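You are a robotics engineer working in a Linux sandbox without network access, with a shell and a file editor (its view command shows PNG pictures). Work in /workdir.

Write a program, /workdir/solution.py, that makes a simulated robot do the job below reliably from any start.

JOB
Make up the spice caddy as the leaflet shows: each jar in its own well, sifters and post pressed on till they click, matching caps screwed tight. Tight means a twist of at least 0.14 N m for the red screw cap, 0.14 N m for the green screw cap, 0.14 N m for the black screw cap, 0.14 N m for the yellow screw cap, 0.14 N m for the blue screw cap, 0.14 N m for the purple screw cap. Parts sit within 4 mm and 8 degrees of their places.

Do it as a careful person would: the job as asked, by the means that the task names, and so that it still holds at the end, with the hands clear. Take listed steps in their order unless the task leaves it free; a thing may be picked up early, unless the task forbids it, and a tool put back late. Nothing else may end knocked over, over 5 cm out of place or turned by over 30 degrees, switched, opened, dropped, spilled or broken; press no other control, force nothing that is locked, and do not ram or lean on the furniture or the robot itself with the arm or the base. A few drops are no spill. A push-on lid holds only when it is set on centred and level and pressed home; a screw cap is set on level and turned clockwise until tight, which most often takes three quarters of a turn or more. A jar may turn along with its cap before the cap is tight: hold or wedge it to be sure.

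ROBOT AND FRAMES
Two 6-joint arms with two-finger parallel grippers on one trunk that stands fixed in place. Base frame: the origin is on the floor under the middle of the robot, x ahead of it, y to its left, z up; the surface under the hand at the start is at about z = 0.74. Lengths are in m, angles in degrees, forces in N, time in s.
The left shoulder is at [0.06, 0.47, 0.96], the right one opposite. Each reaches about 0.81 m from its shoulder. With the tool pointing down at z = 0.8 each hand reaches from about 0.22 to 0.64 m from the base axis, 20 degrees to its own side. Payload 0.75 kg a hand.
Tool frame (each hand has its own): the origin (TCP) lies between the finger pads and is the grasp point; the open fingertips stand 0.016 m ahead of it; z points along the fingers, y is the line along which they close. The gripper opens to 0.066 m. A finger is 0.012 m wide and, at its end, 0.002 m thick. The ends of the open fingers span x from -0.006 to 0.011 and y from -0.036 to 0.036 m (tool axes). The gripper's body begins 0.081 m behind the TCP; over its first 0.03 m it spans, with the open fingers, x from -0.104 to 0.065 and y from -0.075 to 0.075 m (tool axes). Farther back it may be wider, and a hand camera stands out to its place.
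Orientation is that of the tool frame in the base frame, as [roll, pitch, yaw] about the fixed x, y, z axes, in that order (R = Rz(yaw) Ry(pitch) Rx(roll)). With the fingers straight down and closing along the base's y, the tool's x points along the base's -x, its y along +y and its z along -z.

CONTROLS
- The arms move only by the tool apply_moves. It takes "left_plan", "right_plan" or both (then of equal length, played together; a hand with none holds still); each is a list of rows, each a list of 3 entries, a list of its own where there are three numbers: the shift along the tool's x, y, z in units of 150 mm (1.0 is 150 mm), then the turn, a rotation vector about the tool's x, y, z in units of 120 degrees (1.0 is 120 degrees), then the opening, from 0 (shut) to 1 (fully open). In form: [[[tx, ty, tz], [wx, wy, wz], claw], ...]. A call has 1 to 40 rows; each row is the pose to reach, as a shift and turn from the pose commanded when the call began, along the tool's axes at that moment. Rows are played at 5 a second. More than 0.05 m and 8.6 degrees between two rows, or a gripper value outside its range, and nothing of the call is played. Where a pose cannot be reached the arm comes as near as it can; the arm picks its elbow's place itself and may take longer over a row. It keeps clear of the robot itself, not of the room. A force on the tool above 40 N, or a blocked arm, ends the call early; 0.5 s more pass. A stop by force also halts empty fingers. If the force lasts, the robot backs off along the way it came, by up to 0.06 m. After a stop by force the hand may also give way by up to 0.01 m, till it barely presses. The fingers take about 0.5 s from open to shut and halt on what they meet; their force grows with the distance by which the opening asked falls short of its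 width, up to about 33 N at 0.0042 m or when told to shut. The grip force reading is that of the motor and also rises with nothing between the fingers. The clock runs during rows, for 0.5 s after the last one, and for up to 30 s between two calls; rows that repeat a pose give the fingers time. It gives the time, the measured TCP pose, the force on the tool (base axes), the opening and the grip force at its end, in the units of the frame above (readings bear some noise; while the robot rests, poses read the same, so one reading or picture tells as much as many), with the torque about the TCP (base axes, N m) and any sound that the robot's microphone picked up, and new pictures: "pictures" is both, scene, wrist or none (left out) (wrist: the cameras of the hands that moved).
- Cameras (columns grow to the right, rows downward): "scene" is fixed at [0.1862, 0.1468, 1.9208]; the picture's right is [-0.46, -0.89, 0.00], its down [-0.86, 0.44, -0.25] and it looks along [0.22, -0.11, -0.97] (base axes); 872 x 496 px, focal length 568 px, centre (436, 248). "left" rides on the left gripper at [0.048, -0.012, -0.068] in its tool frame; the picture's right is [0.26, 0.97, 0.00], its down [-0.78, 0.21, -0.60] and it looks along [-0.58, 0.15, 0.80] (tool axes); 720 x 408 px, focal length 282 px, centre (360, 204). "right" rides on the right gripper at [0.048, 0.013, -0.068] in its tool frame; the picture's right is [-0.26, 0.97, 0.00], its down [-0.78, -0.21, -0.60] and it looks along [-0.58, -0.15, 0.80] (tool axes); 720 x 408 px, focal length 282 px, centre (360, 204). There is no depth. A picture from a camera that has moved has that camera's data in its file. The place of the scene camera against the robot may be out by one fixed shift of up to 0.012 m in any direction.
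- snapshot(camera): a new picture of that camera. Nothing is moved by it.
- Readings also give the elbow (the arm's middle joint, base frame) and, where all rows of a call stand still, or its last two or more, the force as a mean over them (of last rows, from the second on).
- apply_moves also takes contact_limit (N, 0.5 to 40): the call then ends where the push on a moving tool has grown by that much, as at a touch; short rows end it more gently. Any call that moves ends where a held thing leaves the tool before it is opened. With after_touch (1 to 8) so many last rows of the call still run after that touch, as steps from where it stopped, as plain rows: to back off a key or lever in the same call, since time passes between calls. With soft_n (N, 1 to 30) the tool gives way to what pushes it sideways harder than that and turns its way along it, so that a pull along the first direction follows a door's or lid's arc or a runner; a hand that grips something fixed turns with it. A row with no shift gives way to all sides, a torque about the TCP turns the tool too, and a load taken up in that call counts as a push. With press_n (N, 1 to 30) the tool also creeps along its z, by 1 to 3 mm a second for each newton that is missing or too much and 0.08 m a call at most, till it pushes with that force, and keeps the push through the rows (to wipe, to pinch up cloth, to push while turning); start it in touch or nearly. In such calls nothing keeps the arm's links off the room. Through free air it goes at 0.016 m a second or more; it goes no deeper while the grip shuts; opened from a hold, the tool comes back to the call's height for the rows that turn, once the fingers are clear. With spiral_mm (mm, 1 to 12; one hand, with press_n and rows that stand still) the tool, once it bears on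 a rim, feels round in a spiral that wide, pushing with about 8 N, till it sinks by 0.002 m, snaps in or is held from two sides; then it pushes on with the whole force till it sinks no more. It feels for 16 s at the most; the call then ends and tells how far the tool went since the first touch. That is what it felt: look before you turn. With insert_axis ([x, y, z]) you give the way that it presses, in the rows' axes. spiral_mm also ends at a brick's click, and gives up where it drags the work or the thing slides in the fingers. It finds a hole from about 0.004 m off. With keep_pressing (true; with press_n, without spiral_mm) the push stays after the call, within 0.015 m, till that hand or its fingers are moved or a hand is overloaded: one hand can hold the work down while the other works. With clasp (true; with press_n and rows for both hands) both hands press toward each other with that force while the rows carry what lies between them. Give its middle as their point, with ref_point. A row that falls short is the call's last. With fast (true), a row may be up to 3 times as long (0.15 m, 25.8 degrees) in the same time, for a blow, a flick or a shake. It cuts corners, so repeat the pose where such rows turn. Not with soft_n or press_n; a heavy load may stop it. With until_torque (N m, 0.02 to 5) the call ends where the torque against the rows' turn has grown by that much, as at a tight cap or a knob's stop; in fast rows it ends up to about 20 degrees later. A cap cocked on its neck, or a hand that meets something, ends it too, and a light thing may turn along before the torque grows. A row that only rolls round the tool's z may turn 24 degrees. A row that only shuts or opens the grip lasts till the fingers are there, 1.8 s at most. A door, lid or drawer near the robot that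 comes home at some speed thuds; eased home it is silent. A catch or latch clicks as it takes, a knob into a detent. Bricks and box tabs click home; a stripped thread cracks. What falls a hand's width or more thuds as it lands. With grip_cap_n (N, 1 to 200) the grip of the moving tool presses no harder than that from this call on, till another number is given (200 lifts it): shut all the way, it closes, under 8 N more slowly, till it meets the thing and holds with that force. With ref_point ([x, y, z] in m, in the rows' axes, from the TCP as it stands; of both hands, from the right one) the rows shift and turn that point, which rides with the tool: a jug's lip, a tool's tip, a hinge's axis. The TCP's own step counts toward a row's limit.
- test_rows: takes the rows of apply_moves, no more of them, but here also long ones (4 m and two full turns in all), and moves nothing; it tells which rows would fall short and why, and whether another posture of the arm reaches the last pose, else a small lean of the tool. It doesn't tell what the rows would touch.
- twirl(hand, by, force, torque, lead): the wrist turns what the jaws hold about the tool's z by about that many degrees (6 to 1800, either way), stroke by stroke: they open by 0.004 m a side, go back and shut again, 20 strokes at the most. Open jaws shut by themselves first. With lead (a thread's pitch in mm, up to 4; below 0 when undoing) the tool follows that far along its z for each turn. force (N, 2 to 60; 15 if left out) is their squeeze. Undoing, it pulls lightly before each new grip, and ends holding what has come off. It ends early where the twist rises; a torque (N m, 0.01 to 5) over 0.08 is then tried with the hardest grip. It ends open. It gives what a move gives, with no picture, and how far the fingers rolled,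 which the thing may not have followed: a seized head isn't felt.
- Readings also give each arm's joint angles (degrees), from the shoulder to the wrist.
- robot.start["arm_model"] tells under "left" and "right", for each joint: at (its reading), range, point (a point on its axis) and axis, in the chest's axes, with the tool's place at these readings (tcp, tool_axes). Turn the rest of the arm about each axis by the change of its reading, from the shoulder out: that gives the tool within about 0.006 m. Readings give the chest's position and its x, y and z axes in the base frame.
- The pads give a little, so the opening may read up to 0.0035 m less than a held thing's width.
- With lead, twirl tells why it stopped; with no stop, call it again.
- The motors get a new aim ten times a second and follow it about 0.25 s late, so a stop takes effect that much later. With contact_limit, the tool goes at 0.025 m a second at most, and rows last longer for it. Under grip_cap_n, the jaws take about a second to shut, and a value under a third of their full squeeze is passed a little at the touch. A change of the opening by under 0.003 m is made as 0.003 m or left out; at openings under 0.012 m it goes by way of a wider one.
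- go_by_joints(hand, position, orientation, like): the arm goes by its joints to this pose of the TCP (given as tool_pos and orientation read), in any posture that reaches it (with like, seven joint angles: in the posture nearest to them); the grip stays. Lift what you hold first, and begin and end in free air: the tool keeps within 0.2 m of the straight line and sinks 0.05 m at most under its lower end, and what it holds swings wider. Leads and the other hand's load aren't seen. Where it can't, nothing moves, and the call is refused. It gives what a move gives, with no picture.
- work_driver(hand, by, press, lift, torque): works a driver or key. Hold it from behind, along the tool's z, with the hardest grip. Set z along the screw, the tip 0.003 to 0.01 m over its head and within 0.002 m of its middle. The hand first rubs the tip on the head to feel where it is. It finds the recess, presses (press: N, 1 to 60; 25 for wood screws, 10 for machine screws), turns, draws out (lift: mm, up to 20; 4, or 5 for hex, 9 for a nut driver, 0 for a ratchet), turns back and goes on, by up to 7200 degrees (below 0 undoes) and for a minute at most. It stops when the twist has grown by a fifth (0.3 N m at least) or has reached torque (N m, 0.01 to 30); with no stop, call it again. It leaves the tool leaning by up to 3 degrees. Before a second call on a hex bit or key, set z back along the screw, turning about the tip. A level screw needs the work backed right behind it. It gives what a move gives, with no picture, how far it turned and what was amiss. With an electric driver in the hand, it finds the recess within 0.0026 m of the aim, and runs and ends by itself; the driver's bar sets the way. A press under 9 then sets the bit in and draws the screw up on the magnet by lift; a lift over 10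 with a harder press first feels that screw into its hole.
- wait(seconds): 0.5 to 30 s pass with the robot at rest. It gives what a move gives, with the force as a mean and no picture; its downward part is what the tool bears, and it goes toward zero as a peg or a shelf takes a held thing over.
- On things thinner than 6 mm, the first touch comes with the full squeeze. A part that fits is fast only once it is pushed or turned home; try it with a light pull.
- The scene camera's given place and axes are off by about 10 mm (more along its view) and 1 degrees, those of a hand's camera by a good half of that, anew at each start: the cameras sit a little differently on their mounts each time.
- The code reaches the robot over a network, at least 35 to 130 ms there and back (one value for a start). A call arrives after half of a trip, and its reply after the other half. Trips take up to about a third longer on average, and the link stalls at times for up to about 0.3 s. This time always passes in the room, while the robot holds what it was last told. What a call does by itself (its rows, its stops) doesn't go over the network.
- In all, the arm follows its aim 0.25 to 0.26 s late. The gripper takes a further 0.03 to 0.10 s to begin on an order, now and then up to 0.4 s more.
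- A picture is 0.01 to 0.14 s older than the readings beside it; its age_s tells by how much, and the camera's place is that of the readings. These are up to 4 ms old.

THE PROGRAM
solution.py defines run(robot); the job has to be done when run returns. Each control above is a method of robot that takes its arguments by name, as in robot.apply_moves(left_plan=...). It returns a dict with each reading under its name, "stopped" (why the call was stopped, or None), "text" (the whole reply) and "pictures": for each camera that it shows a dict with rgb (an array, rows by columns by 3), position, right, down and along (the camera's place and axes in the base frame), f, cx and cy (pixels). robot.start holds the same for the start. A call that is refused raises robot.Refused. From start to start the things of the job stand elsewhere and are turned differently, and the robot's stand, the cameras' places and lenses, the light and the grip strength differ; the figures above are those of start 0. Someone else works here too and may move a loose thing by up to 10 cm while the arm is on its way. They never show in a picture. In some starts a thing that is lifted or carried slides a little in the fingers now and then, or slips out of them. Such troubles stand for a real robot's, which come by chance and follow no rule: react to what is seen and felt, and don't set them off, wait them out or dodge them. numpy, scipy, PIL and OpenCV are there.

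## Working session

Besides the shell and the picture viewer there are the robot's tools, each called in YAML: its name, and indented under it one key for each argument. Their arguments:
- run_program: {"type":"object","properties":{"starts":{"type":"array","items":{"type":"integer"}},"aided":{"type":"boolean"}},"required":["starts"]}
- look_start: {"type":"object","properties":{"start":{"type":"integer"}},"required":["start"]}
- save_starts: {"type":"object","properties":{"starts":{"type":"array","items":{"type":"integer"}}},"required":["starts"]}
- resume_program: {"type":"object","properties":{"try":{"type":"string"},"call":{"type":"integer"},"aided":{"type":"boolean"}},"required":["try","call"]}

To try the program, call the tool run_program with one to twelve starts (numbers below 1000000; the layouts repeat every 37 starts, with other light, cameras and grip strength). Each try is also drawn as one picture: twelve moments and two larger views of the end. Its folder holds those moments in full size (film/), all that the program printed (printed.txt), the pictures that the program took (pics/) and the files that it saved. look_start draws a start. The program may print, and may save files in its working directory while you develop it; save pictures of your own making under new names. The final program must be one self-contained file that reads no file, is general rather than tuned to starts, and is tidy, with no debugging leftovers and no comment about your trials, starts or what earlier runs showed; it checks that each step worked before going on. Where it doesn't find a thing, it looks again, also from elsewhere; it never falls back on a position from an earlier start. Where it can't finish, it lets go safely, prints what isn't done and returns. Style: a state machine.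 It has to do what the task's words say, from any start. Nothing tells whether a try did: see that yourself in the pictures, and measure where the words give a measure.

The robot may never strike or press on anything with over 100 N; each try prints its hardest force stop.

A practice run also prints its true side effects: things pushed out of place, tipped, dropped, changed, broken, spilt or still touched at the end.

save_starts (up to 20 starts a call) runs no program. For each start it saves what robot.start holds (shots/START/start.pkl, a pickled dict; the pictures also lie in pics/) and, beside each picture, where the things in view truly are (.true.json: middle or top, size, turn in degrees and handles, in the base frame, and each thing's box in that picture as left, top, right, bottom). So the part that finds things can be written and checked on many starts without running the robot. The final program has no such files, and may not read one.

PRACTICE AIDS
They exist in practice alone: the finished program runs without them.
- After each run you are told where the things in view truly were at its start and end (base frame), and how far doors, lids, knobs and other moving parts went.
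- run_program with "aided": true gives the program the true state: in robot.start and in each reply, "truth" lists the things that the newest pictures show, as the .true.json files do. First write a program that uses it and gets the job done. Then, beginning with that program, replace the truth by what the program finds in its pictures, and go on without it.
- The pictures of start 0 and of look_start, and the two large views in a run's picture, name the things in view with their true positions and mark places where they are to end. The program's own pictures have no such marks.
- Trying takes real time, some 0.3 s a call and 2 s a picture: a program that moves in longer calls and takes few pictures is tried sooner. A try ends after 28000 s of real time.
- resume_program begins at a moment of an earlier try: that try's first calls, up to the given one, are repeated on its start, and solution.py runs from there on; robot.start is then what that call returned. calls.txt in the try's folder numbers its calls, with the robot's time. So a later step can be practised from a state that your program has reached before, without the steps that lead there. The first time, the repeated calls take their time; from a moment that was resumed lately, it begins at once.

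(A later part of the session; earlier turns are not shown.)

```bash
cd /workdir; cat src/a_head.py src/e_arm.py
```

```text
"""Makes up the spice caddy: six jars, six sifters, six caps and the post, in the leaflet's order.

The hand cameras find every part by its print or outline and calibrate the arms on the way.
The left hand does all the fitting, straight from above; the caddy is slid within its reach
first, and parts that it cannot take as they lie are stood up or passed over the table.
"""
import itertools
from functools import lru_cache
from operator import itemgetter

import cv2
import numpy as np
from numpy.linalg import inv, norm

cv2.setNumThreads(1)
rad, deg, by_cost = np.radians, np.degrees, itemgetter(0)

TABLE = 0.74
TABLE_WIDTH = 1.2
PAD, PAD_HALF = 0.01, np.array([0.165, 0.115])
LEAFLET_HALF, LEAFLET_LEAN = (0.15, 0.21), rad(34)
SPICES = ("ONION", "SALT", "MUSTARD", "PEPPER", "THYME", "PAPRIKA")
WELLS = {spice: np.array([0.08 - 0.08 * (i % 3), 0.046 if i < 3 else -0.046, 0.0])
         for i, spice in enumerate(SPICES)}
CADDY_HALF = np.array([0.125, 0.095])
CADDY_TOP, WELL_FLOOR, PIN_TOP = 0.0368, 0.010, 0.058
JAR_HALF, JAR_BODY, JAR_TOP = 0.0218, 0.083, 0.104
SIFTER_RADIUS, SIFTER_TOP = 0.019, 0.012
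CAP_RADIUS, CAP_TOP = 0.0228, 0.026
POST_PROFILE = ((0, .0162), (.023, .0162), (.034, .0092), (.11, .0081), (.115, .011), (.12, .0145),
                (.125, .0163), (.136, .016), (.141, .013), (.1435, .007), (.1445, .002))
POST_TOP = POST_PROFILE[-1][0]
UP = np.array([0.0, 0.0, 1.0])


# ---------------------------------------------------------------- geometry

def turn(axis, angle):
    """Rotation matrices about a coordinate axis (0, 1 or 2), for one angle or an array."""
    i, j = (axis + 1) % 3, (axis + 2) % 3
    out = np.zeros(np.shape(angle) + (3, 3))
    out[..., axis, axis] = 1
    out[..., i, i] = out[..., j, j] = np.cos(angle)
    out[..., j, i] = np.sin(angle)
    out[..., i, j] = -out[..., j, i]
    return out


def frame(rotation=np.eye(3), origin=(0, 0, 0)):
    shape = np.broadcast_shapes(np.shape(rotation)[:-2], np.shape(origin)[:-1])
    out = np.zeros(shape + (4, 4))
    out[..., :3, :3], out[..., :3, 3], out[..., 3, 3] = rotation, origin, 1
    return out


def shift(x=0.0, y=0.0, z=0.0):
    return frame(origin=(x, y, z))


def carry(pose, points):
    """Points given in a frame (or in each of several), in the frame's parent."""
    points = np.asarray(points, float)
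    if points.ndim == 1:
        return pose[..., :3, :3] @ points + pose[..., :3, 3]
    return points @ np.swapaxes(pose[..., :3, :3], -1, -2) + pose[..., None, :3, 3]


def unit(v):
    return v / (norm(v, axis=-1, keepdims=True) + 1e-12)


def from_rotvec(v):
    return cv2.Rodrigues(np.array(v, float))[0]


def to_rotvec(rotation):
    skew = (rotation - rotation.T)[[2, 0, 1], [1, 2, 0]] / 2
    return unit(skew) * np.arctan2(norm(skew), (np.trace(rotation) - 1) / 2)


def from_twist(v):
    return frame(from_rotvec(v[:3]), v[3:6])


def to_twist(pose):
    return np.r_[to_rotvec(pose[:3, :3]), pose[:3, 3]]


def swing(a, b):
    """The least rotation that takes the direction a to the direction b."""
    axis = np.cross(a, b)
    return from_rotvec(unit(axis) * np.arctan2(norm(axis), np.dot(a, b)))


def tilt_of(pose):
    return deg(np.arccos(np.clip(pose[..., 2, 2], -1, 1)))


def yaw_of(pose):
    return np.arctan2(pose[..., 1, 0], pose[..., 0, 0])


def levelled(pose):
    """The pose turned so that its most nearly vertical axis is vertical."""
    k = np.argmax(abs(pose[2, :3]))
    return frame(swing(pose[:3, k], UP * np.sign(pose[2, k])) @ pose[:3, :3], pose[:3, 3])


def on_table(pose):
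    return frame(turn(2, yaw_of(pose)), np.r_[pose[:2, 3], TABLE])


def grid(*axes):
    return np.stack(np.meshgrid(*axes, indexing="ij"), -1).reshape(-1, len(axes))


# ---------------------------------------------------------------- kinematics

SHOULDERS = {"left": np.array([0.06, 0.47, 0.96]), "right": np.array([0.06, -0.47, 0.96])}
UPPER_ARM, FOREARM, HAND = np.array([0.05955, 0.0, 0.3]), 0.3, 0.199744
FLANGE = np.array([[0.0, 0, 1], [0, 1, 0], [-1, 0, 0]])
JOINT_LOW, JOINT_HIGH = rad([-170, -95, 26, -165, 14, -166]), rad([170, 65, 168, 165, 119, 166])


def pointing(yaw, lean=0.0, roll=0.0):
    """The tool pointing down, leant outward along the heading yaw and rolled about its z."""
    return turn(2, yaw) @ turn(1, np.pi - lean) @ turn(2, roll)


def elbow_of(side, q):
    return SHOULDERS[side] + turn(2, q[..., 0]) @ turn(1, q[..., 1]) @ UPPER_ARM


def forward(side, q):
    fore = turn(2, q[..., 0]) @ turn(1, q[..., 1] + q[..., 2] - np.pi / 2)
    tool = fore @ turn(0, q[..., 3]) @ turn(1, q[..., 4]) @ turn(0, q[..., 5]) @ FLANGE
    return frame(tool, elbow_of(side, q) + fore[..., 0] * FOREARM + tool[..., 2] * HAND)


def inverse(side, pose):
    """Joint angles for tool poses; out of reach the arm comes out straight, past its limits."""
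    wrist = pose[..., :3, 3] - pose[..., :3, 2] * HAND - SHOULDERS[side]
    span, upper = norm(wrist, axis=-1), norm(UPPER_ARM)
    waist, rise = np.arctan2(wrist[..., 1], wrist[..., 0]), np.arcsin(wrist[..., 2] / span)
    near = np.arccos(np.clip((upper ** 2 + span ** 2 - FOREARM ** 2) / (2 * upper * span), -1, 1))
    far = np.arccos(np.clip((FOREARM ** 2 + span ** 2 - upper ** 2) / (2 * FOREARM * span), -1, 1))
    lift = np.pi / 2 - rise - near - np.arctan2(UPPER_ARM[0], UPPER_ARM[2])
    rest = turn(1, rise - far) @ turn(2, -waist) @ pose[..., :3, :3] @ FLANGE.T
    return np.stack([waist, lift, far - rise + np.pi / 2 - lift,
                     np.arctan2(rest[..., 1, 0], -rest[..., 2, 0]),
                     np.arccos(np.clip(rest[..., 0, 0], -1, 1)),
                     np.arctan2(rest[..., 0, 1], rest[..., 0, 2])], -1)


def joint_room(q):
    """How far the joints are from the nearest limit."""
    return np.minimum(q - JOINT_LOW, JOINT_HIGH - q).min(-1)


# ---------------------------------------------------------------- arms

# What an arm's readings may be out by: its joints, its camera's mount and its base.
ERROR_SPREAD = np.array([.016, .008, .008, .05, .025, .035, .007, .007, .007, .004, .004, .006,
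                         .004, .007, 1e-5, .004, .003, .002])
PLAY, SAG = rad([0.5, 1.45, 0.8, 0.15, 0, 0.5]) / 2, rad([0, -0.35, 0, 0, 0, 0])
STIFFNESS = np.array([2, 4.7, 3.5, 1.6, 1.6, 0.5]) / rad(1)
WIDEST, REVERSAL = 0.066, 1.5
TCP, FINGERTIP = np.zeros(3), np.array([0.003, 0, 0.016])


class Trouble(Exception):
    """A step did not work out; the job takes stock and tries again."""


def between(first, last, count):
    """Poses evenly spaced on the straight way from one to another, both included."""
    spin = to_rotvec(last[:3, :3] @ first[:3, :3].T)
    return np.array([frame(from_rotvec(spin * t) @ first[:3, :3], first[:3, 3] + (last - first)[:3, 3] * t)
                     for t in np.linspace(0, 1, count)])


def resampled(points, lengths):
    """The polyline cut into equal pieces no longer than 1, given the lengths of its sections."""
    run = np.r_[0, np.cumsum(lengths + 1e-9)]
    at = np.linspace(0, run[-1], int(run[-1]) + 2)
    return np.transpose([np.interp(at, run, column) for column in np.transpose(points)])


def in_steps(path, step):
    return resampled(path, abs(np.diff(path, axis=0)).max(1) / step)


class Arm:
    """One arm, steered by its joint readings so as to make up for its play and softness."""

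    def __init__(self, robot, side):
        self.robot, self.side, self.shoulder = robot, side, SHOULDERS[side]
        self.errors = np.zeros(len(ERROR_SPREAD))
        self.claw, self.held, self.in_hand, self.sounds = 1.0, None, None, ""
        self.note(robot.start)
        self.aim, self.bias = self.read, SAG
        picture = robot.start["pictures"][side]
        u, _, v = np.linalg.svd(np.c_[picture["right"], picture["down"], picture["along"]])
        self.given_mount = inv(forward(side, self.read)) @ frame(u @ v, picture["position"])
        self.last_view = View(self, picture)

    def note(self, reply):
        roll, pitch, yaw = rad(reply[self.side + "_orientation"])
        rotation = turn(2, yaw) @ turn(1, pitch) @ turn(0, roll)
        self.read = inverse(self.side, frame(rotation, reply[self.side + "_tool_pos"]))
        self.force, self.twist = np.array(reply[self.side + "_contact_force"]), reply[self.side + "_ft_torque"][2]
        self.width = reply[self.side + "_width"]
        self.sounds += str(reply.get("heard") or "")
        self.reply = reply  #D

    def base(self, errors):
        return shift(*self.shoulder) @ from_twist(errors[12:]) @ shift(*-self.shoulder)

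    def camera_at(self, read, errors):
        return self.base(errors) @ forward(self.side, read + errors[:6]) @ self.given_mount @ from_twist(errors[6:12])

    def tool_at(self, read):
        return self.base(self.errors) @ forward(self.side, read + self.errors[:6])

    def joints_for(self, pose):
        return inverse(self.side, inv(self.base(self.errors)) @ pose) - self.errors[:6]

    def reaches(self, pose):
        return joint_room(self.joints_for(pose)) > 0

    def within_reach(self, pose):
        """The pose, drawn in level toward the shoulder if it is too far away."""
        wrist = carry(pose, -UP * HAND) - self.shoulder
        excess = norm(wrist[:2]) - np.sqrt(max(0.596 ** 2 - wrist[2] ** 2, 0))
        return shift(*-unit(wrist[:2]) * max(excess, 0)) @ pose

    @property
    def mount(self):
        return self.given_mount @ from_twist(self.errors[6:12])

    @property
    def pose(self):
        return self.tool_at(self.read)

    @property
    def clicked(self):
        return "snap" in self.sounds or "click" in self.sounds

    @property
    def slack(self):
        return np.clip(self.aim - self.read - self.bias, -PLAY, PLAY)

    def jacobian(self, point):
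        """How each joint turns the tool and moves a point that rides with it (base axes)."""
        here, moved = self.pose, self.tool_at(self.read + np.eye(6) * 1e-5)
        return 1e5 * np.transpose([np.r_[to_rotvec(m[:3, :3] @ here[:3, :3].T), carry(m - here, point)] for m in moved])

    def play(self, aims, **options):
        """Sends joint aims as rows. Any stop but the one asked for is trouble."""
        twists = map(to_twist, inv(forward(self.side, self.aim)) @ forward(self.side, np.array(aims)))
        rows = [[(t[3:] / 0.15).tolist(), (deg(t[:3]) / 120).tolist(), self.claw] for t in twists]
        reply = self.robot.apply_moves(**{self.side + "_plan": rows}, **options)
        self.note(reply)
        self.aim = self.read if reply["stopped"] else aims[-1]
        if reply["stopped"] and "torque" not in reply["stopped"]:
            raise Trouble(reply["stopped"])
        return reply

    def sweep(self, aims, step=0.04):
        """Goes through joint aims in rows of at most step (m)."""
        aims = in_steps(np.r_[[self.aim], aims], rad(1))
        poses = forward(self.side, aims)
        change = np.diff(poses, axis=0)
        rows = resampled(aims, np.maximum(norm(change[:, :3, 3], axis=1) / step,
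                                          norm(change[:, :3, :3], axis=(1, 2)) / rad(8.2) / np.sqrt(2)))[1:]
        for part in np.array_split(rows, (len(rows) + 20) // 21):
            self.play(part)

    def learn(self, motion, gain):
        """Updates how far the aims must lie beyond the readings, given which way each joint ran."""
        miss = self.aim - self.read - self.bias
        self.bias = self.bias + gain * (miss - np.where(motion != 0, motion * PLAY, np.clip(miss, -PLAY, PLAY)))

    def follow(self, path, step=0.04):
        path = in_steps(np.r_[[self.read], path], rad(0.5))
        slacks = [self.slack]
        for motion in np.diff(path, axis=0):
            slacks.append(np.clip(slacks[-1] + 2 * motion, -PLAY, PLAY))
        self.sweep((path + self.bias + slacks)[1:], step)
        if abs(self.read - path[-1]).max() > rad(7):
            D("short", deg(self.read - path[-1]).round(1), self.reply["text"][:300])  #D
            self.aim, self.bias = self.read, SAG
            raise Trouble("the arm fell short")
        motion = path[-1] - path[max(-len(path), -8)]
        self.learn(np.sign(motion) * (abs(motion) > rad(0.3)), 0.5)

    def glide(self, goal, step=0.025):
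        path = self.joints_for(between(self.pose, self.within_reach(goal), 8)[1:])
        self.follow(np.clip(path, JOINT_LOW - rad(3), JOINT_HIGH + rad(3)), step)

    def nudge(self, goal, point, way, push=0.0):
        """One small step, made with as few of the big joints as will do; gives how far it is meant to go."""
        before, slack, slopes = self.read, self.slack, self.jacobian(point)
        wanted, best = self.joints_for(goal) - before, (np.inf,)
        weighted = np.r_[slopes[:3] / rad(0.8), (np.eye(3) - 0.75 * np.outer(way, way)) @ slopes[3:] / 0.0003]
        for big in grid((0, 1), (0, 1), (0, 1)):
            motion = np.linalg.lstsq(weighted * np.r_[big, 1, 1, 1], weighted @ wanted, rcond=1e-4)[0]
            unrest = big @ np.where((motion * slack)[:3] < 0, REVERSAL, 0.3)
            best = min(best, (norm(weighted @ (motion - wanted)) ** 2 + unrest, motion), key=by_cost)
        motion = best[1]
        self.sweep([before + motion + self.bias + np.clip(slack + 12 * motion, -PLAY, PLAY)
                    + push * way @ slopes[3:] / STIFFNESS])
        if not push:
            self.learn(np.sign(self.read - before) * (abs(self.read - before) > rad(0.15)), 0.3)
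        return way @ slopes[3:] @ motion

    def creep(self, goal, way, point=TCP, tolerance=0.0015, longest=0.02, depth=0.001):
        """Steps along way to the goal, keeping a point on the line; gives how far short it stalled."""
        def offsets():
            error = carry(goal - self.pose, point)
            return error @ way, norm(error - error @ way * way)

        push, (ahead, aside) = 0.0, offsets()
        trace = []  #D
        for count in range(16):
            in_line = aside < tolerance * max(1, count / 8)
            if (ahead < depth and in_line) or push > 6:
                break
            step = min(max(ahead * 0.6, 0.003), ahead, longest) if in_line else min((ahead - 0.001) / 2, longest)
            step = max(step, 0.0016) if in_line else max(step, min(0, ahead + 0.002))
            meant = self.nudge(shift(*way * (step - ahead)) @ goal, point, way, push)
            before, (ahead, aside) = ahead, offsets()
            stuck = meant > 0.0007 and before - ahead < meant / 4
            push = (push + (4 if self.force @ way < -7 else 1.5)) * stuck
            trace.append("%.1f/%.1f" % (ahead * 1e3, aside * 1e3))  #D
        D("  creep", *trace, self.force.round())  #D
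        return ahead

    def press(self, force, point=TCP):
        """Bears straight down with about that force (N) from where the tool is."""
        load = -force * self.jacobian(point)[5] / STIFFNESS
        self.sweep([self.read + self.bias + load + np.sign(load) * PLAY * (0, 1, 1, 0, 0, 0)], 0.01)

    def roll_to(self, angle, **options):
        """Turns the last joint alone; gives whether that was stopped."""
        while angle > self.aim[5] + 1e-6:
            end = np.r_[self.aim[:5], min(angle, self.aim[5] + rad(110))]
            if self.play(in_steps(np.array([self.aim, end]), rad(10))[1:], **options)["stopped"]:
                return True
        return False

    def open_to(self, width):
        claw, self.claw = self.claw, float(min(1, width / WIDEST))
        if claw != self.claw:
            self.play([self.aim])

    def view(self):
        picture = self.play([self.aim], pictures="wrist")["pictures"][self.side]
        self.last_view = View(self, picture)
        return self.last_view
```

```bash
cd /workdir; cat src/g_scout.py src/h_job.py
```

```text
# ---------------------------------------------------------------- looking around

def glances(points):
    """Points to be seen, each from four sides: the points and the directions to see them from."""
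    sides = unit(turn(2, np.arange(4) * np.pi / 2 + np.pi / 4)[:, :, 0] + UP * 0.9)
    return np.repeat(points, 4, 0), np.tile(sides, (len(points), 1))


def features_of(part):
    """The points that tell a part's pose, and the directions to see them from."""
    if part.kind == "jar":
        faces = spun(part.pose, 4)
        points = np.r_[grid((-.016, 0, .016), (-LABEL_OUT,), (LABEL_HEIGHT,)), grid((-.014, .014), (.01,), (JAR_TOP,))]
        return carry(faces, points).reshape(-1, 3), np.repeat(unit(1.1 * UP - faces[:, :3, 1]), len(points), 0)
    if part.kind == "caddy":
        points, sides = glances(np.array([(part.pose @ layout)[:3, 2] for _, layout in prints_of("caddy", "")]))
    else:
        points, sides = glances(carry(part.pose, hull_of(part.kind)[::5]))
    return points, unit(sides + 0.7 * UP)


def sight_of(view, cameras, points, sides, free):
    """How well cameras like the view's, at these poses, would show each point from its side."""
    pixels = np.int32(np.clip(view.project(inv(cameras), points), 0, np.array(free.shape[::-1]) - 1))
    rays = cameras[:, None, :3, 3] - points
    distance = norm(rays, axis=2)
    facing = np.maximum(0, (rays * sides).sum(2) / distance)
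    return free[pixels[..., 1], pixels[..., 0]] * facing ** 4 * np.minimum(1, 0.18 / distance) ** 3


def vantages(room, arm, targets, seen, lowest, near, haste):
    """Postures from which the arm's camera adds most to what the seen views show of the targets."""
    (points, sides), chance, count, load = targets, room.chance, 2500, load_of(arm)
    shown = sum((sight_of(v, v.camera[None], points, sides, v.free)[0] for v in seen), np.zeros(len(points)))
    wanted, free = np.exp(-3 * (shown - shown.min())), cv2.erode(arm.last_view.free, np.ones((21, 21)))
    picked = chance.choice(len(points), count, p=wanted / wanted.sum())
    eyes = points[picked] + unit(sides[picked] + chance.normal(0, 0.35, (count, 3))) * chance.uniform(0.14, 0.3, (count, 1))
    rotations = pointing(*chance.uniform((-np.pi, 0, -np.pi), (np.pi, rad(40), np.pi), (count, 3)).T)
    poses = frame(rotations, eyes - rotations @ arm.mount[:3, 3])
    poses[:, 2, 3] = np.maximum(poses[:, 2, 3], lowest)
    joints = arm.joints_for(poses)
    joints = joints[(joint_room(joints) > rad(6)) & (abs(joints[:, 3]) < rad(70))][:500]
    gains = sight_of(arm.last_view, arm.tool_at(joints) @ arm.mount, points, sides, free) @ wanted
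    joints = joints[np.argsort(-gains / (1 + haste * abs(joints - near).max(1)))][:150]
    return joints[room.clearance(arm, joints, WIDEST, load=load) > 0.025][:4]


def borne_out(fit):
    """Whether the views show the part where the fit has it."""
    if fit.kind == "caddy":
        return fit.prints > 2.4
    return fit.outline > 0.5 and (fit.prints > 0.3 or not fit.prints_due)


class Scout:
    """Moves the arms about the room and keeps what is known of it up to date."""

    def __init__(self, room, arms):
        self.room, self.arms, self.at_work = room, arms, set(arms)
        self.views, self.sightings = [], []

    def missing(self):
        return [p for p in self.room.loose
                if p.pose is None and not p.given_up and all(arm.held is not p for arm in self.arms)]

    def lowest(self):
        """How low a hand may cross the table."""
        return TALLEST + 0.05 if self.missing() else 0.0

    def park(self, arm):
        if arm in self.at_work:
            rest = frame(pointing(0), arm.shoulder * (1, 0.93, 1) + (0.24, 0, 0.07))
            self.follow_route(arm, arm.joints_for(rest))
            self.at_work.remove(arm)

    def follow_route(self, arm, joints):
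        path = route(self.room, arm, joints, self.lowest())
        if path is None:
            raise Trouble("there is no clear way")
        arm.follow(path)

    def travel(self, arm, joints):
        """Takes an arm to a posture, the other one being out of its way."""
        for other in self.arms:
            if other is not arm:
                self.park(other)
        self.at_work.add(arm)
        self.follow_route(arm, joints)

    def look(self, arm, targets, seen, near=None, haste=0.15):
        """A new view that adds to the seen ones."""
        for joints in vantages(self.room, arm, targets, seen, self.lowest(), arm.read if near is None else near, haste):
            if route(self.room, arm, joints, self.lowest()) is not None:
                self.travel(arm, joints)
                break
        view = arm.view()
        if arm.held:
            view.mask(load_of(arm))
        return view

    def calibrate_on_caddy(self, arm):
        """Views the caddy from all round, to learn where it is and what the arm's readings are out by."""
        caddy, seen, count = self.room.caddy, [], 0
        while count < 8:
            if len(seen) > 20:
                raise Trouble("the caddy is not to be seen")
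            targets = features_of(caddy) if caddy.pose is not None else glances(grid((.42, .58), (-.1, .05, .2), (TABLE,)))
            seen.append(self.look(arm, targets, seen, haste=0.0))
            fit = find_caddy(seen[-1])
            if fit:
                count += 1
                self.sightings.append((0, fit.evidence[0]))
                guess = caddy.pose if caddy.pose is not None else on_table(fit.pose)
                caddy.pose, = calibrate(self.arms, [guess], self.sightings)
            D("cal", arm.side, fit and round(fit.prints, 1), deg(arm.read).round(), deg(arm.errors[:6]).round(1))  #D
        self.views += seen
        for view in self.views:
            view.place()

    def scan(self, arm, spots, count):
        """Adds views of those spots of the table that are open to view."""
        room = self.room
        covered = np.min([distance_to(p.kind, carry(inv(p.pose), spots)) for p in (room.caddy, room.leaflet)], 0) < 0
        for _ in range(count):
            self.views.append(self.look(arm, glances(spots[~covered]), self.views))

    def scan_side(self, arm, count):
        across = np.arange(0.05, 0.69, 0.06) if arm.side == "left" else np.arange(0.05, -0.56, -0.06)
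        self.scan(arm, grid(np.arange(0.27, 0.76, 0.06), across, (TABLE + 0.03,)), count)

    def find_prints(self):
        for part in self.missing():
            others = [p for p in self.room.things() if p.kind != "leaflet"]
            fit = part.kind != "post" and find_by_print(self.views, part.kind, part.name, others)
            if fit:
                part.pose = self.room.settled(part.kind, fit.pose)
                D("found", part, fit)  #D

    def find_post(self):
        room, post = self.room, self.room.part("post", "")
        fit = post in self.missing() and find_post(self.views, room.things(), (room.front, room.wall))
        if fit:
            post.pose = room.settled("post", fit.pose)
            D("found", post, fit)  #D

    def map_room(self):
        """Calibrates on all the parts found so far, then makes out the table, the pads and the leaflet."""
        room, sightings = self.room, []
        parts = [p for p in room.things() if prints_of(p.kind, p.name)]
        fits = [Fit(self.views, p.kind, p.name, p.pose, spread=FLAT if p is room.caddy else LOOSE) for p in parts]
        for index, fit in enumerate(fits):
            sightings += [(index, e.of_prints()) for e in fit.evidence if e.prints > 0.3]
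        for part, pose in zip(parts, calibrate(self.arms, [fit.pose for fit in fits], sightings)):
            part.pose = pose
        for view in self.views:
            view.place()
        room.front, room.wall = edges = find_table_edges(self.views, parts)
        colours = table_map(self.views, PAD, parts, edges)
        room.pads, leaflet = [Part("pad", pose=pose) for pose in find_pads(colours)], find_leaflet(colours)
        if leaflet is not None:
            room.leaflet.pose = leaflet
        for part in parts[1:]:
            part.pose = room.settled(part.kind, part.pose)
        D("room", np.round(edges, 3), len(room.pads), leaflet is not None and leaflet[:2, 3].round(3), room)  #D

    def update(self, part, views, spread=RESTING, priors=None):
        """Refines a part's pose if the views show it about where it was; gives the fit, else None."""
        fit = best_fit(views, part, [part.pose] if priors is None else priors, 9, spread)
        if part.kind == "caddy" and not borne_out(fit):
            afresh = find_caddy(views[-1])
            fit = best_fit(views, part, [on_table(afresh.pose)], 9, spread) if afresh else fit
        D(" update", part, fit, "moved", ((fit.pose - part.pose)[:3, 3] * 1e3).round(1))  #D
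        if not borne_out(fit):
            return None
        if part.kind == "caddy":
            self.room.move_caddy(fit.pose)
        part.pose = fit.pose
        return fit

    def examine(self, arm, part, views=(), near=None, spread=RESTING):
        """Measures a part from two or more sides; gives the views. A part that is not there goes missing."""
        views, near = list(views), arm.read if near is None else near
        for _ in range(4):
            views.append(self.look(arm, features_of(part), views, near, haste=0.6))
            fit = len(views) > 1 and self.update(part, views, spread)
            if fit and fit.witnesses > 1 and (part.kind != "caddy" or fit.prints > 4):
                break
        if not fit:
            if part.kind != "caddy" and not part.done:
                part.last_seen, part.pose = part.centre, None
            raise Trouble(f"the {part} is not where it was")
        return views

    def check_hold(self, arm):
        """Measures how the held part sits in the fingers; gives the view, the part masked out."""
        view, part = arm.view(), arm.held
        axis = unit(arm.in_hand[:3, 2] * (1, 0, 1))
        axes = view.tool @ frame(turn(1, np.arctan2(axis[0], axis[2])))
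        fit = best_fit([view], part, [view.tool @ arm.in_hand], 6, HELD, axes)
        if fit.outline < 0.7:
            slips = [view.tool @ frame(turn(1, pitch), (x, 0, z)) @ arm.in_hand
                     for pitch, x, z in grid(rad([-24, -12, 0, 12, 24]), (-.006, 0, .006), (-.004, .004, .012))]
            fit = max(fit, best_fit([view], part, slips, 6, HELD, axes), key=lambda f: f.support)
        D(" hold", part, fit, "slid", (to_twist(inv(view.tool) @ fit.pose @ inv(arm.in_hand)) * np.repeat([57.3, 1e3], 3)).round(1), arm.width)  #D
        if not borne_out(fit):
            raise Trouble(f"the {part} is not to be seen in the hand")
        arm.in_hand = inv(view.tool) @ fit.pose
        view.mask(load_of(arm))
        return view


# ---------------------------------------------------------------- the job

PRESS_FORCES = (9, 15, 20, 25, 30)
THREAD_DROP, STROKE, TIGHT_TWIST = 0.0045, rad(160), 0.42


class Job:
    """The state machine: each state is a method that returns the next one."""

    def __init__(self, robot):
        self.arms = [Arm(robot, "right"), Arm(robot, "left")]
        self.arm = self.fitter = self.arms[1]
        self.room = Room(self.fitter)
        self.scout = Scout(self.room, self.arms)
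        self.part, self.grasp, self.seat, self.goal, self.avoid = self.room.caddy, 0, None, None, ()
        self.mapped = False

    # ---- taking stock

    def survey(self):
        """Calibrates both arms and finds everything on the table."""
        scout = self.scout
        for arm in self.arms:
            scout.calibrate_on_caddy(arm)
            scout.scan_side(arm, 10)
        scout.find_prints()
        scout.map_room()
        scout.find_prints()
        scout.find_post()
        self.mapped = True
        return self.choose

    def search(self):
        """Looks for a missing part, first where it was last, then all over the table."""
        scout, part = self.scout, self.part
        if part.last_seen is not None and part.kind != "post":
            self.arm = min(self.arms, key=lambda arm: norm(arm.shoulder - part.last_seen))
            for radius in (0.06, 0.14):
                around = np.linspace(-radius, radius, 5)
                scout.scan(self.arm, grid(around, around, (TABLE + 0.04,)) + part.last_seen * (1, 1, 0), 4)
                scout.find_prints()
                if part.pose is not None:
                    return self.choose
        for self.arm in self.arms:
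            scout.scan_side(self.arm, 7)
        scout.find_prints()
        scout.find_post()
        if part.pose is None:
            part.failures += 2
            raise Trouble(f"the {part} is nowhere to be seen")
        return self.choose

    def choose(self):
        """Takes up the next part in the leaflet's order."""
        room, missing = self.room, self.scout.missing()
        if room.caddy.given_up:
            return self.finish
        if not self.mapped:
            return self.survey
        if missing:
            self.part = missing[0]
            return self.search
        self.scout.views, self.scout.sightings = [], []
        due = [p for p in room.loose if not p.done and not p.given_up and (room.base_of(p).done or room.base_of(p) is room.caddy)]
        if not due:
            return self.finish
        if well_reach(room.caddy.pose) > WELL_REACH and not any(p.done for p in room.loose[3:]):
            return self.make_room
        self.part = min(due, key=lambda p: (p.step, p.failures // 2 + p.moves // 2, tilt_of(p.pose) > 45))
        self.seat, self.avoid = room.seat_of(self.part), ()
        return self.check if self.misfit()[0] < 0.006 else self.plan

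    def make_room(self):
        """Clears the caddy's way, then has it slid within the fitting hand's reach."""
        self.part, self.seat, self.avoid = self.room.caddy, caddy_berth(self.room), ()
        if self.seat is None:
            raise Trouble("there is no room for the caddy within reach")
        blockers = [p for p in in_the_way(self.room, self.seat) if p.failures < 2]
        D("berth", self.seat[:2, 3].round(3), *blockers)  #D
        if blockers:
            self.part = min(blockers, key=lambda p: (p.failures, tilt_of(p.pose) > 45))
            self.seat, self.avoid = None, between(self.room.caddy.pose, self.seat, 4)
        return self.plan

    # ---- fetching a part

    def plan(self):
        """Settles the arm and the grasp; if the part is hemmed in, a neighbour is moved instead."""
        room, part = self.room, self.part
        neighbours = sorted((p for p in room.loose if p.pose is not None and not p.done and p is not part),
                            key=lambda p: norm(p.centre - part.centre))
        aside = [*self.avoid, shift(*part.centre[:2], TABLE)]
        for mover, seat, avoid in [(part, self.seat, self.avoid)] + [(p, None, aside) for p in neighbours[:2]]:
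            mover.last_seen = mover.centre
            plan = norm(mover.centre - part.centre) < 0.15 and plan_move(room, self.arms, mover, seat, avoid)
            if plan:
                part.failures += mover is not part
                self.part, self.avoid, (self.arm, self.grasp, self.seat) = mover, avoid, plan
                return self.approach
        raise Trouble(f"there is no way to take the {part}")

    def approach(self):
        """Looks at the part from just before it and brings the open fingers round it."""
        arm, part, grasps, views = self.arm, self.part, grasps_of(self.part.kind), []
        grasp, back = grasps.poses[self.grasp], shift(z=-BACK_OFF[part.kind])
        stops = arm.joints_for(part.pose @ grasp @ back @ frame(origin=[(.035, 0, -.015), (.025, 0, 0), (-.03, 0, -.01), TCP]))
        handy = (joint_room(stops) > 0) & (self.room.clearance(arm, stops, WIDEST) > 0.015)
        for joints in [*stops[:-1][handy[:-1]][:1], stops[-1]]:
            self.scout.travel(arm, joints)
            views.append(arm.view())
        fit = self.scout.update(part, views)
        if not fit or not fit.evidence[-1].telling:
            self.scout.examine(arm, part, views[-1:])
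            self.scout.travel(arm, arm.joints_for(part.pose @ grasp @ back))
        if norm(part.centre - part.last_seen) > 0.012:
            return self.choose
        arm.open_to(grasps.openings[self.grasp])
        goal = part.pose @ grasp
        if arm.creep(goal, goal[:3, 2]) > 0.004:
            raise Trouble(f"the fingers did not get round the {part}")
        return self.take

    def take(self):
        arm, part, grasps = self.arm, self.part, grasps_of(self.part.kind)
        arm.open_to(0)
        D(" grip", arm.width)  #D
        if abs(arm.width - grasps.widths[self.grasp]) > 0.005:
            raise Trouble(f"the fingers did not close on the {part}")
        if part.kind == "caddy":
            return self.slide
        arm.held, arm.in_hand = part, inv(grasps.squared[self.grasp])
        self.goal, part.pose = part.pose, None
        arm.glide(shift(z=0.025) @ arm.pose, 0.012)
        return self.deliver

    def slide(self):
        arm, caddy = self.arm, self.part
        hold, bias = inv(caddy.pose) @ arm.pose, arm.bias
        try:
            for _ in range(2):
                arm.glide(self.seat @ hold, 0.01)
        finally:
            arm.bias = bias
            self.room.move_caddy(on_table(arm.pose @ inv(hold)))
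        self.let_go()
        self.scout.examine(arm, caddy)
        caddy.moves += 1
        caddy.failures += caddy.moves > 2
        return self.choose

    def deliver(self):
        """Decides, from how the part really sits in the hand, whether it goes to its seat or is put down."""
        arm, part = self.arm, self.part
        self.scout.check_hold(arm)
        hold = inv(arm.in_hand)[None], np.array([arm.width]), np.zeros(1)
        if self.seat is not None:
            goal = best_place(self.room, arm, part, hold, self.room.seat_of(part))[2]
            if goal is not None:
                self.goal = goal
                return self.insert
        goal = best_place(self.room, arm, part, hold, None, self.avoid)[2]
        self.goal = self.goal if goal is None else goal
        return self.put_down

    def put_down(self):
        arm, part = self.arm, self.part
        self.scout.travel(arm, self.above_goal(0.025))
        self.scout.check_hold(arm)
        short = arm.creep(shift(z=-0.002) @ self.goal @ inv(arm.in_hand), -UP, centre_of(part.kind, arm.in_hand), 0.004)
        if short > 0.012:
            raise Trouble(f"something is under the {part}")
        part.moves += 1
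        self.let_go()
        part.pose = self.room.settled(part.kind, part.pose)
        if not self.scout.update(part, [arm.view()]):
            self.scout.examine(arm, part)
        return self.choose

    # ---- fitting it

    def insert(self):
        """Measures the seat afresh and lowers the part onto it."""
        arm, part, room = self.arm, self.part, self.room
        sink, on_seat = SINK[part.kind], inv(room.seat_of(part)) @ self.goal
        self.scout.examine(arm, room.base_of(part), near=self.above_goal(sink + 0.02))
        self.goal = room.seat_of(part) @ on_seat
        self.scout.travel(arm, self.above_goal(sink + 0.02))
        arm.sounds = ""
        for aside in ((0, 0), (0, 0), (.002, 0), (-.002, 0), (0, .002), (0, -.002)):
            self.scout.check_hold(arm)
            goal, foot = shift(*aside) @ self.goal @ inv(arm.in_hand), arm.in_hand[:3, 3]
            arm.creep(shift(z=sink + 0.003) @ goal, -UP, foot, 0.0008)
            arm.creep(shift(z=sink - 0.005) @ goal, -UP, foot, 0.0015, 0.004)
            short = arm.creep(shift(z=-0.001) @ goal, -UP, foot, 0.004, 0.008)
            if short < (0.006 if part.kind != "post" else sink - 0.006):
                return self.press_home if part.kind in ("sifter", "post") else self.release
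            arm.glide(shift(z=sink + 0.012) @ goal, 0.012)
        raise Trouble(f"the {part} does not go in")

    def press_home(self):
        self.part.clicked = self.press_till_click(self.arm.in_hand[:3, 3], PRESS_FORCES[:-1])
        return self.release

    def release(self):
        self.let_go()
        return self.check

    def check(self):
        """Looks at how the part sits, and at what is left to do about it."""
        part = self.part
        self.scout.examine(self.arm, part, spread=LOOSE / 3)
        aside, high, tilt = self.misfit()
        D(" check", part, "aside %.1f high %.1f tilt %.1f" % (aside * 1e3, high * 1e3, tilt), part.clicked)  #D
        if aside > 0.004 or tilt > 6 or high > (0.003 if part.kind in ("jar", "cap") else SINK[part.kind] - 0.003):
            part.failures += 1
            return self.plan if not part.given_up else self.choose
        if part.kind == "cap":
            return self.screw
        if part.kind != "jar" and not part.clicked:
            return self.tamp
        part.done = True
        return self.choose

    def tamp(self):
        """Presses on the part's top with the shut fingertips."""
        arm, part = self.fitter, self.part
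        self.arm, top = arm, carry(part.pose, UP * HEIGHTS[part.kind])
        goal = self.from_above(top, 0.0) @ shift(*-FINGERTIP)
        self.scout.travel(arm, arm.joints_for(arm.within_reach(shift(z=0.02) @ goal)))
        arm.open_to(0)
        arm.sounds = ""
        arm.creep(shift(z=-0.002) @ goal, -UP, FINGERTIP)
        part.clicked = self.press_till_click(FINGERTIP, PRESS_FORCES)
        arm.glide(shift(z=0.03) @ goal)
        arm.open_to(WIDEST)
        if not part.clicked:
            raise Trouble(f"the {part} did not click")
        return self.check

    def screw(self):
        """Turns the cap clockwise, stroke by stroke, till it is tight and down on its jar."""
        arm, cap = self.fitter, self.part
        self.arm, tight = arm, False
        for _ in range(6):
            start = self.from_above(cap.centre + UP * 0.002, -STROKE)
            self.scout.travel(arm, arm.joints_for(arm.within_reach(shift(z=0.035) @ start)))
            views = [arm.view()]
            if not (self.scout.update(cap, views) or self.scout.update(cap, views, priors=spun(cap.pose, 36))):
                self.scout.examine(arm, cap, views)
                continue
            arm.creep(self.from_above(cap.centre + UP * 0.002, -STROKE), -UP, tolerance=0.001)
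            arm.open_to(0)
            before = arm.pose
            D(" cap grip", arm.width)  #D
            tight = abs(arm.width - 2 * CAP_RADIUS) < 0.003 and self.tighten()
            turned = frame(turn(2, yaw_of(arm.pose) - yaw_of(before)))
            self.let_go()
            cap.pose = shift(z=-0.002) @ cap.pose @ turned
            if tight:
                break
        self.scout.update(cap, [arm.view()], priors=spun(cap.pose, 36))
        self.scout.examine(arm, cap, spread=LOOSE / 3)
        _, high, tilt = self.misfit()
        D(" screwed", cap, "high %.1f tilt %.1f" % (high * 1e3, tilt), tight)  #D
        if not tight or high > 0.0025 - THREAD_DROP:
            raise Trouble(f"the {cap} is not down tight")
        cap.done = True
        return self.choose

    # ---- trouble and the end

    def recover(self):
        """Gets the hand clear after a step that failed, with the part if it is still held."""
        arm = self.arm
        arm.bias = SAG
        arm.press(0)
        if arm.held and arm.width < 0.008:
            arm.held.last_seen, arm.held = arm.pose[:3, 3], None
        if not arm.held:
            self.let_go()
            return self.choose
        arm.glide(shift(z=0.03) @ arm.pose, 0.012)
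        if arm.held.failures % 2 == 0:
            self.seat = None
        return self.deliver if arm.held.failures % 3 else self.abandon

    def abandon(self):
        """Lowers the held part over a free spot till it touches, however it hangs, and lets go."""
        arm, part = self.arm, self.arm.held
        places, costs = standing_places(self.room, arm, part, [self.room.caddy.pose])
        goal = self.from_above(places[costs.argmin(), :3, 3] + UP * 0.02, arm.read[5])
        self.scout.travel(arm, arm.joints_for(arm.within_reach(shift(z=HEIGHTS[part.kind]) @ goal)))
        arm.creep(arm.within_reach(goal), -UP, tolerance=0.01, longest=0.01)
        self.let_go()
        part.last_seen, part.pose = part.centre, None
        return self.choose

    def finish(self):
        for arm in self.arms:
            self.scout.park(arm)
        return None

    # ---- motions and measures that the states share

    def above_goal(self, height):
        """The posture that holds the part this high over where it is to go."""
        return self.arm.joints_for(self.arm.within_reach(shift(z=height) @ self.goal @ inv(self.arm.in_hand)))

    def from_above(self, point, roll):
        """The tool pose that points straight down at a point, with the last joint at roll."""
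        joints = self.arm.joints_for(self.arm.within_reach(frame(pointing(0), point)))
        return frame(self.arm.tool_at(np.r_[joints[:5], roll])[:3, :3], point)

    def misfit(self):
        """How far the part is beside and above its seat, and by how many degrees it leans."""
        offset = (self.part.pose - self.room.seat_of(self.part))[:3, 3]
        return norm(offset[:2]), offset[2], tilt_of(self.part.pose)

    def let_go(self):
        """Takes the push off, opens a little, backs off and opens wide."""
        arm = self.arm
        arm.press(0)
        if arm.held:
            arm.held.pose, arm.held = arm.pose @ arm.in_hand, None
        arm.open_to(arm.width + 0.012)
        if self.room.clearance(arm, arm.read[None], WIDEST)[0] < 0.02:
            arm.glide(arm.pose @ shift(z=-BACK_OFF[self.part.kind]), 0.015)
        arm.open_to(WIDEST)

    def press_till_click(self, point, forces):
        for force in forces:
            if not self.arm.clicked:
                self.arm.press(force, point)
                D("  press", force, self.arm.reply[self.arm.side + "_contact_force"], self.arm.pose[2, 3].round(4), self.arm.sounds)  #D
        return self.arm.clicked

    def tighten(self):
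        """One stroke of the wrist; gives whether the cap then bore the full twist."""
        arm = self.arm
        for _ in range(4):
            if not arm.roll_to(STROKE, until_torque=0.25):
                return False
            for _ in range(7):
                arm.roll_to(arm.aim[5] + rad(1.5))
                D("  twist", deg(arm.read[5]).round(1), deg(arm.aim - arm.read)[5].round(1), arm.twist, arm.width)  #D
                if arm.twist >= TIGHT_TWIST:
                    return True
        return False


def run(robot):
    job = Job(robot)
    state = job.choose
    for step in range(MOST_STEPS + 10):
        if step >= MOST_STEPS:
            job.give_up()
        try:
            D("STATE", state.__name__, job.part, job.arm.side)  #D
            state = state()
        except (Trouble, robot.Refused) as trouble:
            D("TROUBLE", job.part, trouble)  #D
            job.part.failures += 1
            job.part.trouble, state = str(trouble), job.recover
        if state is None:
            break
    job.report()
```

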